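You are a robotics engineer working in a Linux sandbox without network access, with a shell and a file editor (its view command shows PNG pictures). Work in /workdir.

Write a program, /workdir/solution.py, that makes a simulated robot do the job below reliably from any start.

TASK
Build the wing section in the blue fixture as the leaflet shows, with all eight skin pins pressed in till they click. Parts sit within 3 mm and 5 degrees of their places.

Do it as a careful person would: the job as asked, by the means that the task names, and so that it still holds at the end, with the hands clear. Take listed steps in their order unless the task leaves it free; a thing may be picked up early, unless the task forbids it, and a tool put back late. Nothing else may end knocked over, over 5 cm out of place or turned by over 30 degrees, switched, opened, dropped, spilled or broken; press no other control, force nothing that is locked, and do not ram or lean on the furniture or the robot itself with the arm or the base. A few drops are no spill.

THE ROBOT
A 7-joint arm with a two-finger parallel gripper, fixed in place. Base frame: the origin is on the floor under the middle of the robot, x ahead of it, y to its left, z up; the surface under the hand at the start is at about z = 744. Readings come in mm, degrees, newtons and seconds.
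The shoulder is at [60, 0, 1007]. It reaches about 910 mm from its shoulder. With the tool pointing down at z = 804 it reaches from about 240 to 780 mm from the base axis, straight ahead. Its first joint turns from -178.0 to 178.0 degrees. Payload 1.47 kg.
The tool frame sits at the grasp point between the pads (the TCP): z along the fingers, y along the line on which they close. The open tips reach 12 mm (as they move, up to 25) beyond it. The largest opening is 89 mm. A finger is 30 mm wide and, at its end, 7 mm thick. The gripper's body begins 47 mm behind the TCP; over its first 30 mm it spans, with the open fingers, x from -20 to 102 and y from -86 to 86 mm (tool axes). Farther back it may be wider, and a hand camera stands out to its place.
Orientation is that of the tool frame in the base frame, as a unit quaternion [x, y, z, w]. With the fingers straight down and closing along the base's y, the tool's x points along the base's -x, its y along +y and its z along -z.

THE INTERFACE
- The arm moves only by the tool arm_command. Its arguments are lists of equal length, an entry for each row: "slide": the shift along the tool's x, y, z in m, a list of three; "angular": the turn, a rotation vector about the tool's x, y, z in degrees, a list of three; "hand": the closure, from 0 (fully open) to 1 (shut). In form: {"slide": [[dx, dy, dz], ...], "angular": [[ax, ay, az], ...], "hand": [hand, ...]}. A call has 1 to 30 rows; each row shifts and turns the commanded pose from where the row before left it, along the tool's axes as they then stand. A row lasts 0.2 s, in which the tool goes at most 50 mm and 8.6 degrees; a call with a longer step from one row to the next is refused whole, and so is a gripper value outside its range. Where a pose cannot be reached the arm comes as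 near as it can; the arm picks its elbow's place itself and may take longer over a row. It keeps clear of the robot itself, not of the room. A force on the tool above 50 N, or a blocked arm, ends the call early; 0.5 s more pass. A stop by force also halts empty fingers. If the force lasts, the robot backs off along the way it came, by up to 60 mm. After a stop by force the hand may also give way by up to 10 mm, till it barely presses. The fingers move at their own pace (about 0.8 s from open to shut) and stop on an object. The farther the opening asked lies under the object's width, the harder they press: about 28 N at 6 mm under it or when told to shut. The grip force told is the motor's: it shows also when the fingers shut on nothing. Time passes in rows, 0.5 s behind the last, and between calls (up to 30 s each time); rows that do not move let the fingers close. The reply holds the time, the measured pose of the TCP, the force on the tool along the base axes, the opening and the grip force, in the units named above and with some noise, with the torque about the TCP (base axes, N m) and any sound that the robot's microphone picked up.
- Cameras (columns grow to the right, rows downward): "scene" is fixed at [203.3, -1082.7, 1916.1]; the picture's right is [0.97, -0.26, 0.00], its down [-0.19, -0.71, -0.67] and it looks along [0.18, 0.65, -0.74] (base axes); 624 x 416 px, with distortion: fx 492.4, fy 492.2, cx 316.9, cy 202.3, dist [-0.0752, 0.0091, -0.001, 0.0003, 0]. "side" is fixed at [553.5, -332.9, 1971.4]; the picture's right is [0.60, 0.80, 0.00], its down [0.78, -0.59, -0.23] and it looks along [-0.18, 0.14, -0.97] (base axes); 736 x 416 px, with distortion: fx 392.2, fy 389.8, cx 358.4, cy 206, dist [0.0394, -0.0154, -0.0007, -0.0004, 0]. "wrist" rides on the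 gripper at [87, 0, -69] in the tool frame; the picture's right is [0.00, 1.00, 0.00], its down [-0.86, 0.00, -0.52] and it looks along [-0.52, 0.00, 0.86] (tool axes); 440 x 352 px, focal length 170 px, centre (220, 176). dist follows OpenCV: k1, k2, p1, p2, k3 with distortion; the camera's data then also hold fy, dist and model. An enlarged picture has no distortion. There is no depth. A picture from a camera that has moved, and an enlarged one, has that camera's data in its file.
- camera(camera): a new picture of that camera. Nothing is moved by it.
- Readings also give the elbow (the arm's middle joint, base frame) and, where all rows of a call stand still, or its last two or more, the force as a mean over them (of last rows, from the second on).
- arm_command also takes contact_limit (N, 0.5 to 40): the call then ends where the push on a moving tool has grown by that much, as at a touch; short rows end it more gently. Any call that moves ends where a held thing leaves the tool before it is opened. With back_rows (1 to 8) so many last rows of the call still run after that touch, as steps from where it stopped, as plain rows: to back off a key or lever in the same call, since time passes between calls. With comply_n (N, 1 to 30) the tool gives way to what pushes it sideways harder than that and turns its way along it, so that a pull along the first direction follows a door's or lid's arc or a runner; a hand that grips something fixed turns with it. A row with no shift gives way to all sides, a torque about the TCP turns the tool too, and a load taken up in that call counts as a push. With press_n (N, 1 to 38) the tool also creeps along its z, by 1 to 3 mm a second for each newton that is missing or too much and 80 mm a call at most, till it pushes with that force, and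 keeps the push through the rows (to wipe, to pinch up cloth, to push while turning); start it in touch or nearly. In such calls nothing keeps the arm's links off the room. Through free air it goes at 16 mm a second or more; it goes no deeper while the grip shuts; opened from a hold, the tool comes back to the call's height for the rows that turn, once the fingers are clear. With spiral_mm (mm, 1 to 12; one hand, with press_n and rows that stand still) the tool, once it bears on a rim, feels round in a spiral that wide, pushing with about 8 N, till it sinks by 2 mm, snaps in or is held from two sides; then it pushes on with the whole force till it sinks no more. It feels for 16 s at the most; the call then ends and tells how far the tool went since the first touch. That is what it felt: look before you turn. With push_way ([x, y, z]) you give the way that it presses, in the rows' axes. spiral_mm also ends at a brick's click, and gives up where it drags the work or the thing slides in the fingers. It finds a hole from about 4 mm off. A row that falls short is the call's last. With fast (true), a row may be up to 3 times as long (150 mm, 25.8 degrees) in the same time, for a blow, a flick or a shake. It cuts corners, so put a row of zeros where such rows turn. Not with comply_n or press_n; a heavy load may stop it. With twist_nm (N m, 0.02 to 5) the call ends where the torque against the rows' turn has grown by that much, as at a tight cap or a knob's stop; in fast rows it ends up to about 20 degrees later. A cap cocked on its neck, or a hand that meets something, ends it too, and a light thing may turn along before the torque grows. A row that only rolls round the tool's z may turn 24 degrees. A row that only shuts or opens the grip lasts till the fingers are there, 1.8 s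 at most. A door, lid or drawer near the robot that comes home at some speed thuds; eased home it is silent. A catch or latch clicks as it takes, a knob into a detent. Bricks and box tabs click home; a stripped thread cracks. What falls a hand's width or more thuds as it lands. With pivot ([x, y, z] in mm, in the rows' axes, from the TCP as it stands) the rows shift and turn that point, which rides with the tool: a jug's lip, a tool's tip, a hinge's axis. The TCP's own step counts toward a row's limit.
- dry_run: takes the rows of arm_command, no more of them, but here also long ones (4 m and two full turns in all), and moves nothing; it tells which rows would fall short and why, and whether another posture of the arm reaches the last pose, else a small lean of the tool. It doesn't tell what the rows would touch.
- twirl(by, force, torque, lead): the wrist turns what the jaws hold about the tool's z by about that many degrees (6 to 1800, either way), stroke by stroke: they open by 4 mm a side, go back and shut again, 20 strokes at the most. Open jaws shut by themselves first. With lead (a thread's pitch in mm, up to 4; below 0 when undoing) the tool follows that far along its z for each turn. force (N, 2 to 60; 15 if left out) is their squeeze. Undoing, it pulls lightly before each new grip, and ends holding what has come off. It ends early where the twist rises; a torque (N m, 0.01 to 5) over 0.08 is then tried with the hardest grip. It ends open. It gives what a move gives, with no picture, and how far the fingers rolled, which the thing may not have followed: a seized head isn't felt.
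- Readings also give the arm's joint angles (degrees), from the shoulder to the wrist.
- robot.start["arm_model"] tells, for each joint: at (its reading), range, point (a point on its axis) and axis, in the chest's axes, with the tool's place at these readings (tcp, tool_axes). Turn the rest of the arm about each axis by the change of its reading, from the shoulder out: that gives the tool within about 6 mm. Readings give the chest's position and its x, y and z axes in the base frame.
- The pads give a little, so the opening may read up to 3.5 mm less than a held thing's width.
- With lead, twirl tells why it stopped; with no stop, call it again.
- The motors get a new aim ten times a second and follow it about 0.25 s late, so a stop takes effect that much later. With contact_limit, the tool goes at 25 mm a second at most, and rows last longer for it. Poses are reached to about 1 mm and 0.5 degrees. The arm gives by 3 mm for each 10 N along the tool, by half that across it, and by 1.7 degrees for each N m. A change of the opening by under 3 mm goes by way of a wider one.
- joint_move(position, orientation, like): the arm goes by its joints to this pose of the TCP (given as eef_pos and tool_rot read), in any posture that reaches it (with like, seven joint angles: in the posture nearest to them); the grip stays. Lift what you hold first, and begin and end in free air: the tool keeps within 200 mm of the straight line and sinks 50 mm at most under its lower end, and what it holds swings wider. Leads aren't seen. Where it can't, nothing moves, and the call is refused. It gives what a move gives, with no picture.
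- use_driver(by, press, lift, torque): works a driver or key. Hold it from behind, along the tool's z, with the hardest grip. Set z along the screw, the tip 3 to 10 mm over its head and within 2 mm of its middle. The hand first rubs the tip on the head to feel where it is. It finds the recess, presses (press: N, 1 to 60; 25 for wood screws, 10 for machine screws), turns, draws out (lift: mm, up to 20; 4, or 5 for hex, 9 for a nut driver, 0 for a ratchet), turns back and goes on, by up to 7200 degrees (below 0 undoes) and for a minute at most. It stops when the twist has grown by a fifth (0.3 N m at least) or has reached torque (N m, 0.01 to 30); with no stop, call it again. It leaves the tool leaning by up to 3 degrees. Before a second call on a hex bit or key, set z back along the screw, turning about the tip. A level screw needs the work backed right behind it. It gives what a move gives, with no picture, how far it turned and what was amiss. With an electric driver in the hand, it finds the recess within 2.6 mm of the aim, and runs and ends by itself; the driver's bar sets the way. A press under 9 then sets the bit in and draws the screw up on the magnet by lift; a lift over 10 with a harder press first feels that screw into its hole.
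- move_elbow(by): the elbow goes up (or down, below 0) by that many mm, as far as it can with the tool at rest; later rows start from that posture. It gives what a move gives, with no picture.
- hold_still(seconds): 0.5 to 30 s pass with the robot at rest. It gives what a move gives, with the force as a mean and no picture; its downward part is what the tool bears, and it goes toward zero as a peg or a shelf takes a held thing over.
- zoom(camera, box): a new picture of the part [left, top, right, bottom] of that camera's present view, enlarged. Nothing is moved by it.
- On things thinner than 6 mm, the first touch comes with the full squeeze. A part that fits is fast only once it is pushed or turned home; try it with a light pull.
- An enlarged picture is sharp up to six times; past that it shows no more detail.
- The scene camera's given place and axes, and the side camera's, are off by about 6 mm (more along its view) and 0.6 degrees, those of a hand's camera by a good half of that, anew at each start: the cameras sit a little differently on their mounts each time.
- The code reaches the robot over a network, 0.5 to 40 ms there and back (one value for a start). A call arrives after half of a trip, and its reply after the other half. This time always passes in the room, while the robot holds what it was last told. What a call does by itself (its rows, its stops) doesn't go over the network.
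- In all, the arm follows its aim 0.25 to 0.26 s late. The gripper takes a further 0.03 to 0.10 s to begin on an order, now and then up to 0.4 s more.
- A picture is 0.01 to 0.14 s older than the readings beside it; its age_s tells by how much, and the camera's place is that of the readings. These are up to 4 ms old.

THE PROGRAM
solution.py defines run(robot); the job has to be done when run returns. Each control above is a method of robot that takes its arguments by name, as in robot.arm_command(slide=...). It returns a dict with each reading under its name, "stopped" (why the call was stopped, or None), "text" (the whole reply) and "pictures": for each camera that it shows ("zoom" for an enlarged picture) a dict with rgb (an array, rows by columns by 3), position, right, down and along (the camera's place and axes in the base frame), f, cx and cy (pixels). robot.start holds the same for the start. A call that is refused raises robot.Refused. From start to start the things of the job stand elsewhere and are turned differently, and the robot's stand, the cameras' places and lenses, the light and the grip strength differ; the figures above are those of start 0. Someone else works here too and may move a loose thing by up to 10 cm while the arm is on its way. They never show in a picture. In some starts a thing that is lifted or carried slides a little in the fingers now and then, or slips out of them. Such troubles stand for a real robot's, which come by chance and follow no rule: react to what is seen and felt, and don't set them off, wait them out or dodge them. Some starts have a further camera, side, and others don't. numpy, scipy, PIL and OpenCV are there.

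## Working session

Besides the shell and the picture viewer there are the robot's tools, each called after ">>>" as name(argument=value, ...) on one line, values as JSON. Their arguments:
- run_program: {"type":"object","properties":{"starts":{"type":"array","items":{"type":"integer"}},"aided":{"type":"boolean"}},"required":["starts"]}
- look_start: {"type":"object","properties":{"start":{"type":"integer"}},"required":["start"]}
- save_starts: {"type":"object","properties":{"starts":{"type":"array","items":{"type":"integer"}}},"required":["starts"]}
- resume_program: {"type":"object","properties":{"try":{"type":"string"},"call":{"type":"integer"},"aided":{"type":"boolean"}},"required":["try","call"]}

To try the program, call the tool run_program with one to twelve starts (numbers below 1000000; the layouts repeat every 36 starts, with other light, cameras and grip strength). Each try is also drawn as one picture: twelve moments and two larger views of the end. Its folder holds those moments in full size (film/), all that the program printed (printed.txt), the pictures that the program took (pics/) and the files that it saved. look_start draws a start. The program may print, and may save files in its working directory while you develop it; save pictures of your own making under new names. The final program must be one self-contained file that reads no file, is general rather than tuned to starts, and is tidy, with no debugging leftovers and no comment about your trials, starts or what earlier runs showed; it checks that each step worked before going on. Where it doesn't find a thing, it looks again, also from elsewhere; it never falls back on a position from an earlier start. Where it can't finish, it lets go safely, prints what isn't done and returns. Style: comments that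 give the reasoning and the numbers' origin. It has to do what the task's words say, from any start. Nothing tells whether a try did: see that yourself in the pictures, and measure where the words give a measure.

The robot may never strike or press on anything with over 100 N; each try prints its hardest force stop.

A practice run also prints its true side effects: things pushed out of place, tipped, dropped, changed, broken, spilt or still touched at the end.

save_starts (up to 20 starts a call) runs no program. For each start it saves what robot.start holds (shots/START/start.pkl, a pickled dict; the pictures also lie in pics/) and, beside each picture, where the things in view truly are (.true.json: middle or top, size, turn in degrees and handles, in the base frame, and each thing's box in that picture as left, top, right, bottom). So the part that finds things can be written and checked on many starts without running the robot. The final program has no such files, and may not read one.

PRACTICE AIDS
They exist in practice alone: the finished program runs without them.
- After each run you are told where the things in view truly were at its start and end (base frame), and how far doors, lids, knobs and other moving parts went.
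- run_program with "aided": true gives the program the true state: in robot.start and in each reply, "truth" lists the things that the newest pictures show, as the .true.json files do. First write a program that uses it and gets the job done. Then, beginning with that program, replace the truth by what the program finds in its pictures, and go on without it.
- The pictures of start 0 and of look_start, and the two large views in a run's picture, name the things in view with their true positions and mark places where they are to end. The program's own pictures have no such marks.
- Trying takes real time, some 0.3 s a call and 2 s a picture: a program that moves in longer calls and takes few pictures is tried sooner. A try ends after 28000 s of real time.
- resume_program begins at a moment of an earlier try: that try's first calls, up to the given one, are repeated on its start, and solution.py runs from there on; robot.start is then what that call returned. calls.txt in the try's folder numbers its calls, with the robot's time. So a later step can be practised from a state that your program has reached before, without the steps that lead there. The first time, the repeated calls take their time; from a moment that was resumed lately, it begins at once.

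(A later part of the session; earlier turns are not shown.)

```bash
cd /workdir; cat src/20_models.py
```

```text
# ---------------------------------------------------------------- the kit
# All sizes were measured in close-up pictures. The fixture's frame lies on top of its plate, midway
# between the dowels: x runs from the ribs' noses (the brass bar's side) to their tails, y along the span.

STATIONS = (-96, -48, 0, 48, 96)  # the combs' slots
HOLES = (-72, -24, 24, 72)  # the pin holes along a spar
PLATE = [("blue", box(-109.6, 131.6, -149.5, 149.5, -12, 0))]
PLATE += [("blue", prism([(s * 123.2, 0), (s * 148, 0), (s * 148, 50), (s * 125.9, 50), (s * 123.2, 47.3)], 0, -31.9, 31.9))
          for s in (-1, 1)]
TEETH = [("grey", prism([(a, 0), (b, 0), (b, 8), (b - 1.3, 11.8), (a + 1.3, 11.8), (a, 8)], 0, x - 7.9, x + 7.9))
         for x in (-60, 60) for a, b in zip((-115,) + tuple(y + 3.7 for y in STATIONS), tuple(y - 3.7 for y in STATIONS) + (115,))]
FIXTURE = Shape(PLATE + TEETH + [(None, box(-39, -29, -116, 116, 0, 7))], step=5)


def notch(x, half, floor):
    """A notch in a rib's top edge, with its lead-in chamfers, from tail to nose."""
    return [(x + half + 1.45, 50), (x + half, 48), (x + half, floor), (x - half, floor), (x - half, 48), (x - half - 1.45, 50)]


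RIB_OUTLINE = ([(-102.8, 16), (-99.8, 6.7), (-94.6, 1.9), (-88, 0), (-39.6, 0), (-39.6, 8.7), (-28.4, 8.7), (-28.4, 0),
                (127.8, 0), (127.8, 5), (117, 17), (103, 29.5), (85.6, 42.2)]
               + notch(60, 7.5, 32) + notch(20, 6.4, 38) + notch(-20, 6.4, 38) + notch(-60, 7.5, 32)
               + [(-81.7, 45.8), (-94, 36.9), (-100.8, 25.8)])
RIB_HOLES = ((-84, 20.7, 8.4), (0, 21, 10.3), (39, 21, 10.3), (90, 17, 8.4))
RIB_BODY = [("green", prism(RIB_OUTLINE, 1, -2.95, 2.95))]
RIB_BODY += [("green", mark(circle(*hole, n=12), 1, 2.95 * s, s)) for hole in RIB_HOLES for s in (-1, 1)]

SPAR_OUTLINE = [(-122, 36), (-122, 0)] + [(x + dx, z) for x in STATIONS for dx, z in ((-3.5, 0), (-3.5, 18), (3.5, 18), (3.5, 0))]
SPAR_OUTLINE += [(122, 0), (122, 36)]
SPAR_BODY = [("polished", prism(SPAR_OUTLINE, 1, -7.05, 7.05))] + [("polished", mark(circle(x, 0, 2.5, 8), 2, 36)) for x in HOLES]

STRINGER_BODY = [("gold", box(-122, 122, -6, 6, -6, 6))]

SKIN_OUTLINE = [(s * x, s * y) for s in (-1, 1) for x, y in ((122, -69), (122, -18), (148, -12), (148, 12), (122, 18), (122, 69))]
SKIN_BODY = [("white", prism(SKIN_OUTLINE, 2, 0, 3)), ("red", prism(circle(0, 0, 10.9), 2, 3, 27))]
SKIN_BODY += [("white", mark(circle(x, y, 2.6, 8), 2, 3)) for x in HOLES for y in (-60, 60)]
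SKIN_BODY += [("white", mark(circle(x, 0, 3.5, 10), 2, 3)) for x in (-136, 136)]

# A pin's origin is its shoulder, which ends up on the skin.
PIN_BODY = [("grey", cone(-13.9, -10.8, 0.7, 2)), ("grey", cone(-10.8, 0, 2, 2)), ("orange", cone(0, 26.1, 5.95, 5.95, 20)),
            ("orange", cone(26.1, 28.1, 5.95, 4.35)), ("grey", cone(28.1, 34.1, 3, 3)), ("grey", cone(34.1, 36.7, 4.45, 4.45))]

# The rib rack and the pin bar have their origins on the bench; SLOTS and SOCKETS are what stands in them.
SLOTS = [shift(0, y, 8) for y in (-68, -34, 0, 34, 68)]
TEETH_TOP = 21.5
RACK_BODY = [("white", box(-79.6, 99.8, -83.9, 83.9, 0, 8))]
RACK_BODY += [("white", box(x - 7.9, x + 7.9, max(y - 13.5, -84), min(y + 13.5, 84), 8, TEETH_TOP))
              for x in (-60, 80) for y in (-85, -51, -17, 17, 51, 85)]
SOCKETS = [shift(36 * (i - 3.5), 0, 20.3) for i in range(8)]
BAR_BODY = [("white", box(-146, 146, -14, 14, 0, 20.3))]
RACK, BAR = Shape(RACK_BODY), Shape(BAR_BODY)
BENCH = Shape([(None, box(-1500, 1500, -1500, 1500, -10, 0))])
DOWELS = Shape([(None, prism(circle(0, y, 3, 8), 2, 50, 64)) for y in (-136, 136)])
# The leaflet's board, 420 x 300, leans back by 30 degrees from its front edge (the origin).
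STAND = Shape([("white", prism([(0, 0), (0, 5), (148, 266), (175, 266), (175, 0)], 1, -210, 210))], step=10)


def tip_depth(gap):
    """How far the finger tips reach beyond the TCP: they swing on 55 mm links, from 25 to 12 when wide open."""
    return np.sqrt(55 ** 2 - (gap / 2 - 8.85) ** 2) - 30


@lru_cache(maxsize=None)
def hand_shape(gap):
    """The gripper in the tool's frame: the body, the box on its back, the wrist, the finger plates and their links."""
    g, tip, wide = gap / 2, tip_depth(gap), 53 + 0.37 * gap
    pieces = [box(-30, 30, -wide, wide, -90, -47), box(-38, 38, -wide, wide, -160, -90), box(-53, 0, -17, 17, -113, -76),
              box(-50, 50, -50, 50, -300, -160)]
    # Lines across the broad faces, so that a standing pin can't get in between the edges unnoticed.
    lines = [(10, wide, -47), (20, wide, -47), (53, 17, -88), (53, 17, -100)] + [(30, wide, z) for z in (-58, -69, -80)]
    pieces += [mark(rectangle(x, y), 2, z) for x, y, z in lines + [(38, wide, z) for z in range(-150, -90, 12)]]
    link = [(g, tip - 7), (g + 13.5, tip - 7), (g + 14, tip - 35), (g + 18, tip - 48), (wide, -47), (g, -47)]
    for s in (-1, 1):
        pieces += [box(-15.5, 15.5, s * g, s * (g + 7.5), tip - 40, tip), prism([(s * y, z) for y, z in link], 0, -10, 10)]
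    return Shape([("black", piece) for piece in pieces], step=3)


CAMERA_HOUSING = Shape([("black", box(70, 102, -25, 25, -100, -58))], step=6)


def hand_points(T, gap):
    """Points all over the hand at the pose T, to test its room with."""
    return apply(T, np.vstack([hand_shape(round(gap)).points, CAMERA_HOUSING.points]))


def fingers_down(width=0):
    """The tool's pose with the tips at the origin, when the fingers are that far apart."""
    return turn("x", 180) @ shift(z=-tip_depth(width))


class Grip:
    """A way to hold a part: the tool's pose T in the part's frame, and the width between the pads."""

    def __init__(self, T, width, cost, sink=0, drag=False):
        self.T, self.width, self.cost = T, width, cost
        self.start, self.span = T, width  # the pose that the open hand comes to, and what lies between its fingers
        self.steepest = 63  # how far from the vertical the hand may lean
        self.sink = sink  # it goes this much deeper if nothing stops it
        self.drag = drag  # too weak or too far off balance to lift the part
        self.ways = circle(0, 0, 1, 12)  # in which it can drag the part
        self.topple = False  # it holds the part upside down, only to lay it on its side


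def top_grips(x, floor, yaw, width, cost, tilts=(0, 10, -10, 20, -20, 30, -30), drag=False):
    """Grips from above: the pads are at x along the part and reach down to the height `floor`.

    The camera is on the part's +x side before the turn by yaw. Tilted grips reach farther.
    """
    return [Grip(shift(x, 0, floor + 15.5 * abs(np.sin(np.radians(tilt)))) @ turn("z", yaw) @ turn("y", tilt) @ fingers_down(width),
                 width, cost, drag=drag) for tilt in tilts]


def rolled_grips(x, top, width, cost, most, tilts):
    """Grips that come down at an angle to a part's sides and turn it about its bottom edge as they shut.

    They stand up a part that leans; the pads slide readily, as their friction cone is only about 20 degrees wide.
    The open tips must pass the top edge by `overlap`.
    """
    grips = []
    for roll, overlap in ((12, 22), (12, 14), (22, 14), (30, 12), (30, 7), (40, 12), (40, 7)):
        if roll > most:
            break
        span = width * np.cos(np.radians(roll)) + 2 * top * np.sin(np.radians(roll))
        floor = top * np.cos(np.radians(roll)) - overlap - (25 - tip_depth(span + 7))
        for yaw, side in ((0, 1), (0, -1), (180, 1), (180, -1)):
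            for grip in top_grips(x, floor, yaw, width, cost + roll / 6 + 12 / overlap + (yaw > 0) * np.sign(x) / 2, tilts):
                grip.start, grip.span = turn("x", side * roll) @ grip.T, span
                grip.steepest = 63 if roll < 25 else 40  # a part that lies flatter is pushed away instead
                grips.append(grip)
    return grips


def corner_grip(T, tilt, width, cost):
    """A grip for a part that has fallen over with T's x axis down; the pads' corners reach down to T's origin.

    The fingers lean by `tilt` from the part's own vertical, so they can both take it and stand it up.
    """
    return Grip(T @ turn("y", -tilt) @ shift(-15.5) @ turn("z", 180) @ fingers_down(width), width, cost, sink=2)


def side_grips(x, half, width, cost, tilts=(0, 25, -25), drag=False):
    """Grips across the height of a part that lies on its side, the tips 1 mm short of the bench."""
    return [Grip(shift(0, 0, width / 2) @ turn("x", 90 * s) @ grip.T, width, cost, drag=drag)
            for s in (1, -1) for yaw in (0, 180) for grip in top_grips(x, 1 - half, yaw, width, cost, tilts)]


def bottom_grips(places, top, floors, width, steepest):
    """Grips on the bottom edge of a part that has landed on its top."""
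    over, grips = shift(z=top) @ turn("x", 180), []
    for x, cost in places:
        grips += [grip for floor in floors for yaw in (0, 180) for grip in top_grips(x, floor, yaw, width, cost + floor / 20, (0, 20, -20))]
        grips += rolled_grips(x, top, width, cost + 1, steepest, (0, 15, -15))
    for grip in grips:
        grip.T, grip.start, grip.topple = over @ grip.T, over @ grip.start, True
    return grips


def pokes(part, bench):
    """Not grips at all, but places beside a part from which the shut fingers can push it.

    Leaning over it they draw in what is out of reach; with a corner they push a pin along what it has rolled against.
    """
    points, grips = apply(part.T, part.kind.shape.points[::2]), []
    for yaw in range(0, 360, 15):
        at = pose((*part.middle()[:2], points[:, 2].min() + 2), bench[:3, :3]) @ turn("z", yaw)
        x, y, z = apply(inv(at), points).T
        ahead, rear = abs(y) < 22, np.argmin(x)
        if x[ahead].min() < -35:  # a long part that is pushed from its end would swerve
            continue
        options = [(shift(np.min((x - z * np.tan(np.radians(tilt)))[ahead]) - 7, aside), tilt)
                   for tilt in (0, 20, 35, 50) for aside in ((0, y[rear] + 9, y[rear] - 9) if part.kind is PIN else (0,))]
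        if part.kind is PIN:
            options += [(shift(x[rear] - 19, y[rear] + side * lap) @ turn("z", 90 * side), 0) for side in (1, -1) for lap in (2, 5)]
        for corner, tilt in options:
            grips.append(corner_grip(inv(part.T) @ at @ corner, -tilt, 0, 9))
            grips[-1].sink, grips[-1].drag, grips[-1].ways = 0, True, [at[:2, 0]]
    return grips


class Kind:
    """What the program knows about one sort of part."""

    def __init__(self, name, body, colour, grips, handles, seats, turns, lead, top, early=0.0, rolls=(0,), axis=0, step=3.0):
        self.name, self.shape, self.colour = name, Shape(body, step), colour
        self.grips = grips  # to put it in with
        self.handles = handles  # only to move it about on the bench
        self.seats = seats  # in the fixture's frame
        self.turns = [turn("z", a) for a in turns]  # turns about the vertical that leave it the same
        self.rolls, self.axis = rolls, axis  # the same about its long axis (0: x, 2: z)
        self.lead = lead  # from first meeting its guides to its seat
        self.top = top  # where it can be pressed on
        self.early = early  # it stands by itself this far above its seat and can be pushed home from there
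        self.proof = 0.5 if axis else 0.6  # a fit that scores more is real; a pin's few edge points score less
        self.middle = self.shape.points[self.shape.colours == colour].mean(0)
        self.ridge = np.array([(x, 0, top) for x in (range(-100, 101, 2) if axis == 0 else [0])])


def rib_kind():
    """Held 25 mm behind its middle, a rib shows its tail to the camera. Lying flat, it can be held by the middle tooth."""
    grips = [grip for x, floor, cost in ((25, 24, 0), (5, 24, 1), (45, 24, 1), (-15, 24, 1.5), (-40, 24, 2), (25, 39, 3),
                                         (-15, 39, 4), (70, 14, 4), (-78, 14, 5), (100, 8, 7))
             for yaw in (0, 180) for grip in top_grips(x, floor, yaw, 6, cost + yaw / 180)]
    grips += [grip for x, top, cost in ((25, 50, 0), (0, 50, 0.5), (-25, 50, 1), (-85, 42, 4), (100, 36, 6))
              for grip in rolled_grips(x, top, 6, cost + 1, 22, (0, 15, -15))]
    grips += [corner_grip(shift(0, s * depth, 39.5 + (5 + depth) * np.tan(np.radians(tilt))) @ turn("z", 90 * s), tilt, 27.2, cost)
              for s in (1, -1) for depth, tilt, cost in ((2, 30, 2), (2, 40, 2.5), (0, 50, 4.5))]
    handles = [grip for x in (10, 0, 25, -15, 40, -30, 54, -44, 68, -58) for grip in side_grips(x, 3, 50, ((x - 10) / 25) ** 2)]
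    handles += bottom_grips([(x, abs(x - 10) / 25) for x in (10, 35, -15, 60, -55, 85, -75)], 50, (24, 39), 6, 40)
    return Kind("rib", RIB_BODY, "green", grips, handles, [shift(0, y, 0) for y in STATIONS], (0,), lead=12, top=50)


def spar_kind():
    """At 24 mm from the middle the fingers go down between two ribs and the camera sees the spar's end.

    From about 70 mm off the middle its weight begins to turn it between the pads.
    """
    grips = [grip for x in range(-78, 79, 6) for floor in (10, 19) for s in (1, -1)
             for grip in top_grips(x, floor, 90 - 90 * s, 14, (x / 40) ** 2 + (s * x < 20) + (floor - 10) / 10)]
    grips += [grip for x in (-72, -48, -24, 0, 24, 48, 72) for grip in rolled_grips(x, 36, 14, (x / 40) ** 2, 40, (0, 15, -15, 30, -30))]
    handles = [grip for x in (0, 24, -24, 48, -48) for grip in side_grips(x, 7, 36, (x / 24) ** 2)]
    handles += bottom_grips([(x, (x / 40) ** 2) for x in (0, 24, -24, 66, -66)], 36, (19, 26), 14, 40)
    handles += [grip for x in (-124, -110, -90, -70, 70, 90, 110, 124) for grip in side_grips(x, 7, 36, 6 + abs(x) / 50, drag=True)]
    handles += [grip for x in (-112, -96, -48, 0, 48, 96, 112) for floor in (10, 29) for yaw in (0, 180)
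                for grip in top_grips(x, floor, yaw, 14, abs(x) / 50 + floor / 15, (0, 25, -25), drag=True)]
    return Kind("spar", SPAR_BODY, "polished", grips, handles, [shift(x, 0, 14) @ turn("z", 90) for x in (60, -60)], (0, 180),
                lead=36, top=36, early=20)


def stringer_kind():
    grips = [grip for x in (-78, -66, -48, -24, 0, 24, 48, 66, 78) for s in (1, -1)
             for grip in top_grips(x, -3.5, 90 - 90 * s, 12, (x / 50) ** 2 + 2 * (s * x < 20))]
    handles = [grip for x in (-124, -112, -96, -48, 0, 48, 96, 112, 124) for floor in (-3.5, 3) for yaw in (0, 180)
               for grip in top_grips(x, floor, yaw, 12, abs(x) / 50 + 3 * (floor > 0), (0, 25, -25), drag=True)]
    return Kind("stringer", STRINGER_BODY, "gold", grips, handles, [shift(x, 0, 44) @ turn("z", 90) for x in (20, -20)], (0, 180),
                lead=12, top=6, rolls=(0, 90, 180, 270))


def skin_kind():
    grips = [grip for yaw in range(0, 360, 30) for grip in top_grips(0, 7, yaw, 22, 0.5 * (yaw % 180 > 0))]
    return Kind("skin", SKIN_BODY, "white", grips, [], [shift(0, 0, 50) @ turn("z", 90)], (0, 180), lead=14, top=3, step=4)


def pin_kind():
    grips = [grip for yaw in range(0, 360, 45) for grip in top_grips(0, 5, yaw, 12, 0)]
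    grips += [corner_grip(shift(5, 0, z), tilt, 12, 2) for tilt, z in ((30, 17), (40, 20))]
    # One that has rolled against something is taken near one end, or between both ends by the edge of the pads.
    ways = [(x, 0, 0, 0, 12, abs(x - 13) / 8) for x in (13, 24, 2, 33, -7)] + [(-19, 0, 0, 0, 4, 5), (47, 0, 0, 0, 9, 5)]
    ways += [(11.5, y, 90 + skew, 0, 51, 4 + abs(y) / 4 + abs(skew) / 5) for y in (0, 7, -7, 10, -10, 13, -13) for skew in (0, 12, -12)]
    ways += [(12, 0, yaw, tilt, width, cost) for yaw, width, cost in ((0, 12, 0), (90, 51, 4)) for tilt in (25, -25, 45, -45)]
    handles = [Grip(turn("y", -90) @ shift(x, y, -5) @ turn("z", yaw + half) @ turn("y", tilt) @ shift(-15.5 * np.sign(tilt))
                    @ fingers_down(width), width, cost) for x, y, yaw, tilt, width, cost in ways for half in (0, 180)]
    return Kind("pin", PIN_BODY, "orange", grips, handles, [shift(x, y, 53) for y in HOLES[::-1] for x in (60, -60)], range(0, 360, 45),
                lead=14, top=37, early=4, rolls=range(0, 360, 2), axis=2, step=1.5)


STEPS = RIB, SPAR, STRINGER, SKIN, PIN = rib_kind(), spar_kind(), stringer_kind(), skin_kind(), pin_kind()  # the leaflet's order
```

```bash
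cd /workdir; cat src/50_scene.py
```

```text
# ---------------------------------------------------------------- what is where

BENCH_Z = 744  # the task's figure for the surface; the fixture's fit then measures it
CAMERA_AT = np.array([87.0, 0, -69])  # the hand camera in the tool's frame, from the task
MOUNT_SLACK = (4, 4, 6, 0.6, 0.6, 0.6)  # how far off its stated place it may sit (mm, degrees)
ON_BENCH = (10, 10, 0.3, 0.1, 0.1, 5)  # how a thing that lies flat may differ from where it was last seen
BARELY = (1, 1, 0.3, 0.3, 0.3, 0.5)  # the same for one that was measured from four sides


def best_of(scored):
    return max(scored, key=lambda pair: pair[0])


class GiveUp(Exception):
    """The job can't be finished."""


class Part:
    def __init__(self, kind, T):
        self.kind, self.T = kind, T
        self.rest = T  # where it last stood as it should: a safe place to put it back
        self.seat = None  # its seat in the fixture, once it is known to sit there
        self.lost = False  # it isn't at T any more, but likely near there
        self.tried = []  # the sorts of grip that it was taken with, by their costs: another sort is liked better next time
        self.clicked = False  # a pin was heard to snap home

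    def middle(self):
        return apply(self.T, self.kind.middle)

    def askew(self):
        """Whether it lies otherwise than where it last stood properly."""
        d = offset(self.rest, self.T)
        return norm(d[:3]) > 6 or slant(self.T[:3, 2]) > 6


class Scene:
    """The hand camera and the model of the bench that is built from its pictures."""

    def __init__(self, robot, arm):
        self.robot, self.arm = robot, arm
        first = View(robot.start["pictures"]["wrist"])
        self.mount = inv(arm.T) @ first.T  # the camera as stated, in the tool's frame
        self.bias = np.zeros(3)  # between the camera's stated place and the tool's readings, in the base frame
        self.eye = np.eye(4)  # the camera as it really sits, against its stated pose
        self.cast = None
        self.pairs = []
        self.fixture = self.bench = self.extent = self.beyond = self.rack = self.bar = self.stand = None
        self.parts = []
        self.held = None  # the part in the fingers
        self.grip = None  # its pose in the tool's frame

    # ---- pictures

    def picture(self, of=None):
        """A picture from the hand camera, enlarged on the points `of` if there are any."""
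        if of is None:
            shot = self.robot.camera(camera="wrist")["pictures"]["wrist"]
        else:
            wide = self.robot.start["pictures"]["wrist"]
            size = np.array(wide["rgb"].shape[1::-1])
            uv = Camera(self.arm.T @ self.mount @ self.eye, wide["f"], (wide["cx"], wide["cy"]), *size).project(of)
            lo, hi = np.clip(uv.min(0) - 12, 0, size), np.clip(uv.max(0) + 12, 0, size)
            half = size / 2 * np.clip(np.max((hi - lo) / size), 0.25, 1)
            middle = np.clip((lo + hi) / 2, half, size - half)
            shot = self.robot.zoom(camera="wrist", box=np.r_[middle - half, middle + half].round().astype(int).tolist())["pictures"]["zoom"]
        view = View(shot, self.cast)
        view.stated = view.T
        self.pairs.append((self.arm.T, view.stated))
        self.place_view(view)
        devpic(self, view, shot)  #DEV
        return view

    def place_view(self, view):
        view.T = pose(-self.bias) @ view.stated @ self.eye
        view.tool = pose(-self.bias) @ view.stated @ inv(self.mount)
        view.hand = [(hand_shape(round(self.arm.gap)), view.tool)]

    def viewpoint(self, target, distance, yaw, pitch, above=14):
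        """A tool pose whose camera sees the target from that far, `above` degrees over the picture's middle.

        The camera's side of the hand points to the heading yaw, and pitch tips the fingers that way.
        """
        R = (turn("z", yaw) @ turn("y", -pitch) @ turn("x", 180))[:3, :3]
        sight = self.mount[:3, :3] @ (0, -np.sin(np.radians(above)), np.cos(np.radians(above)))
        return pose(target - R @ (CAMERA_AT + distance * sight), R)

    # ---- the model

    def bodies(self, without=()):
        fixed = [(FIXTURE, self.fixture), (DOWELS, self.fixture), (RACK, self.rack), (BAR, self.bar), (STAND, self.stand)]
        loose = [(p.kind.shape, p.T) for p in self.parts if p is not self.held and p not in without and not p.lost]
        return [(shape, T) for shape, T in fixed if T is not None] + loose

    def relief(self, frame, reach, without=()):
        return Relief(self.bodies(without) + [(BENCH, self.bench)], frame, reach)

    def fixture_guesses(self, views, around, reach, count):
        """Poses at which a blue plate of the fixture's size shows in the views."""
        grid = from_above(pose((around[0], around[1], 0)), -reach, reach, -reach, reach, 6)
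        z = BENCH_Z + 12
        places = best_places(level_map(views, "blue", grid, z), grid, z, rectangle(120, 149), count)
        return [T @ shift(-11) if T[:3, 0] @ self.arm.outward(T[:3, 3]) > 0 else T @ turn("z", 180) @ shift(-11) for T in places]

    def confirm_fixture(self, view, near):
        """The fixture's pose if it is in this view. Only the combs and posts tell which way round it is."""
        tries = []
        for guess in self.fixture_guesses([view], near, 400, 1):
            for T in (guess, guess @ shift(22) @ turn("z", 180)):
                T = fit(Shape(PLATE, 5), T, [view], (15, 15, 15, 1, 1, 4), search=(8, 5, 4))[0]
                tries.append(fit(FIXTURE, T, [view], (5, 5, 5, 1, 1, 2), search=(2.5, 2.5))[:2])
        T, score = max(tries, key=lambda t: t[1], default=(None, 0))
        devlog('confirm', [round(t[1], 2) for t in tries])  #DEV
        return pose(T[:3, 3]) @ turn("z", heading(T[:, 0])) if score > 0.65 else None

    def calibrate(self, views):
        """Fit the fixture's pose and the camera's seat on its mount together, and tie the camera to the tool's readings.

        Views from far apart fix the camera's turn; views with the hand turned and tipped fix its shift.
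        """
        free = (20, 20, 15, 0, 0, 4)
        T, _, first = fit(Shape(PLATE, 5), self.fixture, views, free, search=(10, 6, 4, 2.5), eye=MOUNT_SLACK)
        T, score, second = fit(FIXTURE, T, views, free, search=(2.5,) * 4, eye=MOUNT_SLACK)
        self.eye = self.eye @ first @ second
        # stated place = reading + bias + R @ mount; the last three rows lean on the task's figures where the poses say little.
        A = np.vstack([np.c_[tool[:3, :3], np.eye(3)] for tool, _ in self.pairs] + [0.3 * np.eye(3, 6)])
        b = np.concatenate([stated[:3, 3] - tool[:3, 3] for tool, stated in self.pairs] + [0.3 * CAMERA_AT])
        solution = np.linalg.lstsq(A, b, rcond=None)[0]
        turned = Rotation.from_matrix([tool[:3, :3].T @ stated[:3, :3] for tool, stated in self.pairs]).mean()
        self.fixture = pose(self.bias - solution[3:]) @ T
        self.bench = self.fixture @ shift(z=-12)
        self.mount, self.bias = pose(solution[:3], turned.as_matrix()), solution[3:]
        self.cast = np.median([view.wood_cast() for view in views], 0)
        for view in views:
            self.place_view(view)
            view.cast, view.maps = self.cast, {}
        devlog('calib', self.fixture[:3, 3], heading(self.fixture[:, 0]), score, offset(np.eye(4), self.eye), solution)  #DEV
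        return score

    def find_bench(self, views):
        """The bench top's outline: the hull of the wood that joins up with the fixture."""
        grid = from_above(self.bench, -500, 800, -900, 900, 5)
        wood = cv2.morphologyEx((level_map(views, "wood", grid, self.bench[2, 3]) > 0.5).astype(np.uint8), cv2.MORPH_OPEN, np.ones((3, 3)))
        patches = cv2.findContours(cv2.dilate(wood, np.ones((9, 9))), cv2.RETR_EXTERNAL, cv2.CHAIN_APPROX_SIMPLE)[0]
        if not patches:
            raise GiveUp("the bench top can't be made out")
        rim = apply(inv(self.bench), grid.on_level(max(patches, key=cv2.contourArea)[:, 0] + 0.5, self.bench[2, 3]))
        lo, hi = rim.min(0) + 20, rim.max(0) - 20  # less what it was grown by
        self.extent = x0, x1, y0, y1 = lo[0], hi[0], lo[1], hi[1]
        # The grey floor would pass for aluminium, so all that lies beyond the bench's edges is blanked out.
        far = 2000
        self.beyond = Shape([(None, box(*sides, -1, 0)) for sides in ((-far, x0 + 8, -far, far), (x1 - 8, far, -far, far),
                                                                      (-far, far, -far, y0 + 8), (-far, far, y1 - 8, far))])
        devlog('bench', np.array(self.extent))  #DEV

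    def search(self, views, shape, colour, outline, height, rests, count, region=None, free=ON_BENCH, without=()):
        """Find a shape by its colour and outline at some height over the bench.

        rests: its possible poses relative to the outline. Gives (score, pose) pairs, the best first.
        """
        grid = from_above(self.bench, *(region or self.extent), 3)
        z, known, found = self.bench[2, 3] + height, self.bodies(without), []
        field = level_map(views, colour, grid, z, known + [(self.beyond, self.bench)])
        for place in best_places(field, grid, z, outline, count):
            near = sorted(views, key=lambda v: norm(v.T[:3, 3] - place[:3, 3]) / v.f + 9 * ~v.inside(v.project(place[:3, 3]), 20))[:3]
            for rest in rests:
                T, score, _ = fit(shape, place @ shift(z=-height) @ rest, near, free, known, search=(8, 4, 2.5, 2.5))
                found.append((score, T))
        found.sort(key=lambda f: -f[0])
        devlog('search', colour, [(round(s, 2), apply(inv(self.fixture), T[:3, 3]).round()) for s, T in found[:4]])  #DEV
        return found

    def find_stand(self, views):
        """The leaflet's stand, by its white front edge behind the fixture: the one tall thing near the work."""
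        rests = [turn("z", a) @ shift(-15) for a in (0, 180)]
        found = self.search(views, STAND, "white", rectangle(15, 210), 4, rests, 3, (140,) + self.extent[1:])
        self.stand = next((T for score, T in found if T[:3, 0] @ self.bench[:3, 0] > 0 and score > 0.5), None)

    def find_holders(self, views):
        """The rack with its ribs and the bar with its pins, each fitted as one body."""
        if self.rack is None:  # seen from one side the green is smeared, so the neighbouring slots are tried too
            loaded = Shape(sum((placed(RIB_BODY, T) for T in SLOTS), RACK_BODY), 6)
            rests = [turn("z", a) @ shift(-12.5, y) for a in (0, 180) for y in (-30, 0, 30)]
            for score, T in self.search(views, loaded, "green", rectangle(112, 75), 35, rests, 1)[:1]:
                if score > 0.62:
                    self.rack = T
                    self.parts += [Part(RIB, T @ slot) for slot in SLOTS]
        if self.bar is None:
            loaded = Shape(sum((placed(PIN_BODY, T) for T in SOCKETS), BAR_BODY))
            for score, T in self.search(views, loaded, "white", rectangle(146, 14), 20, [np.eye(4)], 4)[:1]:
                if score > 0.62:
                    self.bar = T
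                    self.parts += [Part(PIN, T @ socket) for socket in SOCKETS]

    def find_loose(self, views):
        """The skin, the stringers and the spars where they lie on the bench; each hides from the next search."""
        for kind, outline, height, rest in ((SKIN, np.array(SKIN_OUTLINE, float), 3, 0), (STRINGER, rectangle(122, 6), 8, 6),
                                            (SPAR, rectangle(122, 7), 36, 0)):
            missing = len(kind.seats) - sum(p.kind is kind for p in self.parts)
            if not missing:
                continue
            for score, T in self.search(views, kind.shape, kind.colour, outline, height, [shift(z=rest)], missing + 2):
                twin = any(p.kind is kind and abs(offset(p.T, T)[1]) < 12 and norm(offset(p.T, T)[:3]) < 200 for p in self.parts)
                if missing and score > 0.55 and not twin:
                    self.parts.append(Part(kind, T))
                    missing -= 1

    def missing(self):
        return [kind.name for kind in STEPS if sum(p.kind is kind for p in self.parts) < len(kind.seats)]

    # ---- single parts

    def measure(self, part, T, frame, views, free, spread=None, likely=()):
        """Fit a part to the views, starting at T. Gives its pose and the score.

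        free is what it may be off by in the axes of `frame`. Larger moves are tried too: the `likely` ones, and
        a search within `spread`. They have to fit clearly better, the more so the larger they are.
        Where moves are listed, the first fit stands for there having been none.
        """
        local, others = inv(frame) @ T, self.bodies([part])
        shape = part.kind.shape.placed(local)
        fits = [fit(shape, frame, views, np.minimum(free, 0.5) if likely else free, others, (8, 4, 2.5, 2.5, 2.5))]
        fits += [fit(shape, frame, views, free, others, (2.5, 2.5, 2.5))] if part.kind is SPAR else []
        fits += [fit(shape, frame @ move, views, free, others, (8, 4, 2.5, 2.5)) for move in likely]
        if spread is not None:
            start = scan(shape, part.kind.colour, [frame], spread, views, others)[0]
            fits.append(fit(shape, start, views, free, others, (4, 2.5, 2.5, 2.5)))
        found, score, _ = max(fits, key=lambda f: f[1] - 0.025 * (f is not fits[0]) - 0.001 * norm(offset(frame, f[0])))
        if found is not fits[0][0]: devlog('   scanned', offset(fits[0][0], found), fits[0][1], score)  #DEV
        return found @ local, score

    def in_fingers(self):
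        """The held part's pose in the tool's frame, and the score.

        The pads fix three of its six freedoms: it can slide along the tool's x and z and turn about y.
        Its weight pulls it down, which is nearly along the camera's view and easily taken for a smaller move.
        """
        kind = self.held.kind
        view = self.portrait(kind, self.arm.T @ self.grip, margin=5)
        pads = view.tool @ shift(z=18)
        free = (3, 0.3, 2, 0.15, 2, 2 if kind is SKIN else 0.15)
        spread = (6, 0, 12, 0, 30, 0) if kind is PIN else (50, 0, 8, 0, 15, 10 * (kind is SKIN))
        down = -pads[2, :3] * (1, 0, 1)
        slides = product((6, 12, 18, 24), [0]) if kind is PIN else product((4, 8, 12, 16), (0, -4, 4))
        likely = [np.eye(4)] + [pose(slide * down) @ turn("y", pitch) for slide, pitch in slides]
        T, score = self.measure(self.held, view.tool @ self.grip, pads, [view], free, spread, likely)
        return inv(view.tool) @ T, score

    def portrait(self, kind, T, margin=12):
        """A picture enlarged on a part at the pose T."""
        lo, hi = kind.shape.corners.min(0) - margin, kind.shape.corners.max(0) + margin
        return self.picture(apply(T, [(x, y, z) for x in (lo[0], hi[0]) for y in (lo[1], hi[1]) for z in (lo[2], hi[2])]))

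    def locate(self, part, views, region, cell, hints):
        """Find a part in any pose within a region of the bench, or at one of the poses hinted at. Gives the score and its pose.

        The long axis of a blob of its colour gives all but the roll about that axis, which is tried in steps.
        """
        kind, others = part.kind, self.bodies([part]) + [(self.beyond, self.bench)]
        shape = kind.shape.placed(pose(-kind.middle))
        heights = self.bench[2, 3] + np.arange(cell / 2, 125, cell)
        to_axis = inv(frame_along((0, 0, 0), np.eye(3)[kind.axis]))
        rolls = range(0, 360 // len(kind.rolls), 30)
        spread = {PIN: (6, 6, 12, 40, 40, 0), SKIN: (8, 8, 8, 15, 15, 10)}.get(kind, (40, 10, 10, 20, 6, 6))

        def tried(start):
            T, score, _ = fit(shape, start, views, (8, 5, 5, 10, 10, 0 if kind is PIN else 5), others, (6, 4, 2.5, 2.5))
            T = T @ pose(-kind.middle)
            devlog('   blob', apply(inv(self.fixture), T[:3, 3]).round(), T[:3, 2], score)  #DEV
            sunk = apply(T, kind.shape.points)[:, 2].min() < self.bench[2, 3] - 5
            return score * (not sunk) - 0.1 * (kind is PIN and T[2, 2] < -0.7), T  # a pin hardly stands on its head

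        found = [tried(T @ pose(kind.middle)) for T in hints]
        for blob in unexplained(views, "red" if kind is SKIN else kind.colour, others, from_above(self.bench, *region, cell), heights):
            if kind is SKIN:  # much on the bench is white, but only its knob is red
                groups = [[pose(blob.mean(0) - (0, 0, 13)) @ turn("z", a) for a in range(0, 180, 15)]]
            else:
                axis = np.linalg.eigh(np.cov(blob.T))[1][:, 2] if len(blob) > 3 else np.array([1.0, 0, 0])
                groups = [[frame_along(blob.mean(0), s * axis) @ turn("z", roll) @ to_axis for roll in rolls] for s in (1, -1)]
            if kind is PIN:  # so small a blob may be too round to show an axis
                groups += [[pose(blob.mean(0)) @ turn("z", a + half) @ turn("y", 90) for a in range(0, 180, 20)] for half in (0, 180)]
            found += [tried(T) for guesses in groups for T in scan(shape, kind.colour, guesses, spread, views, others, keep=2)]
            if max(score for score, _ in found) > 0.85:
                break
        if kind is not SPAR:
            return self.settled(part, *best_of(found), views)

        def rolled(angle):
            return shift(z=18) @ turn("x", angle) @ shift(z=-18)

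        # Next to white things a spar's outline doesn't show by its colour, and only its narrow slots tell up from down.
        for moves in (map(shift, range(-60, 61, 6)), map(rolled, range(20, 360, 20))):
            score, T = best_of(found)
            found += [tried(T @ move @ pose(kind.middle)) for move in moves if score < 0.85]
        score, T = best_of(found)
        return best_of([self.settled(part, score, T, views), self.settled(part, *tried(T @ rolled(180) @ pose(kind.middle)), views)])

    def settled(self, part, score, T, views):
        """Of the poses that look like T, the one whose top points up most; flat on the bench if that fits about as well."""
        kind = part.kind
        T = max((T @ turn("xyz"[kind.axis], roll) for roll in kind.rolls), key=lambda S: S[2, 2] - (kind is PIN) * S[2, 0])
        flat = self.laid_flat(kind, T)
        flat, flat_score = self.measure(part, flat, pose(apply(flat, kind.middle)), views, (5, 5, 1, 0.1, 0.1, 3))
        devlog('   flat', flat_score, score, T[:3, 2])  #DEV
        if flat_score > score - 0.04 and norm(offset(flat, self.laid_flat(kind, flat))) < 2.5 and abs(flat[2, kind.axis]) < 0.1:
            return flat_score, self.laid_flat(kind, flat)
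        return score, T

    def check_neighbours(self, part, views):
        """Mark as lost the loose parts within 70 mm of this one that show well, but not as they were: it has pushed them."""
        own = apply(part.T, part.kind.shape.points[::8])
        for other in self.parts:
            shape = other.kind.shape
            if other is part or other.seat is not None or norm(apply(other.T, shape.points[::8])[:, None] - own, axis=2).min() > 70:
                continue
            rest = self.bodies([other])
            if other.kind is not PIN and sum(view.cover(shape, other.T, rest)[1] for view in views) > 1500:
                other.lost |= fit(shape, other.T, views, BARELY, rest, (2.5, 2.5))[1] < other.kind.proof + 0.05

    def laid_flat(self, kind, T):
        """The nearest pose in which the part lies flat on the bench."""
        up = np.eye(3)[np.argmax(abs(T[2, :3]))]
        axis = np.cross(up * np.sign(T[2, :3] @ up), T[2, :3])
        flat = T @ pose(kind.middle) @ nudge(np.r_[0, 0, 0, unit(axis) * np.degrees(np.arcsin(norm(axis)))]) @ pose(-kind.middle)
        return shift(z=self.bench[2, 3] - apply(flat, kind.shape.points)[:, 2].min()) @ flat

    def on_bench(self, points, margin):
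        x, y, _ = apply(inv(self.bench), points).T
        x0, x1, y0, y1 = self.extent
        return min(x.min() - x0, x1 - x.max(), y.min() - y0, y1 - y.max()) > margin

    def on_fixture(self, part):
        return np.all(abs(apply(inv(self.fixture), part.middle())[:2] - (11, 0)) < (121, 150))

    def strays(self):
        return [p for p in self.parts if p.seat is None and p.askew()]

    @staticmethod
    def covered(points, parts):
        """Whether one of these parts lies over any of the points."""
        return bool(parts) and Relief([(p.kind.shape, p.T) for p in parts], pose(points.mean(0)), 150).room(points, 0) < 0
```

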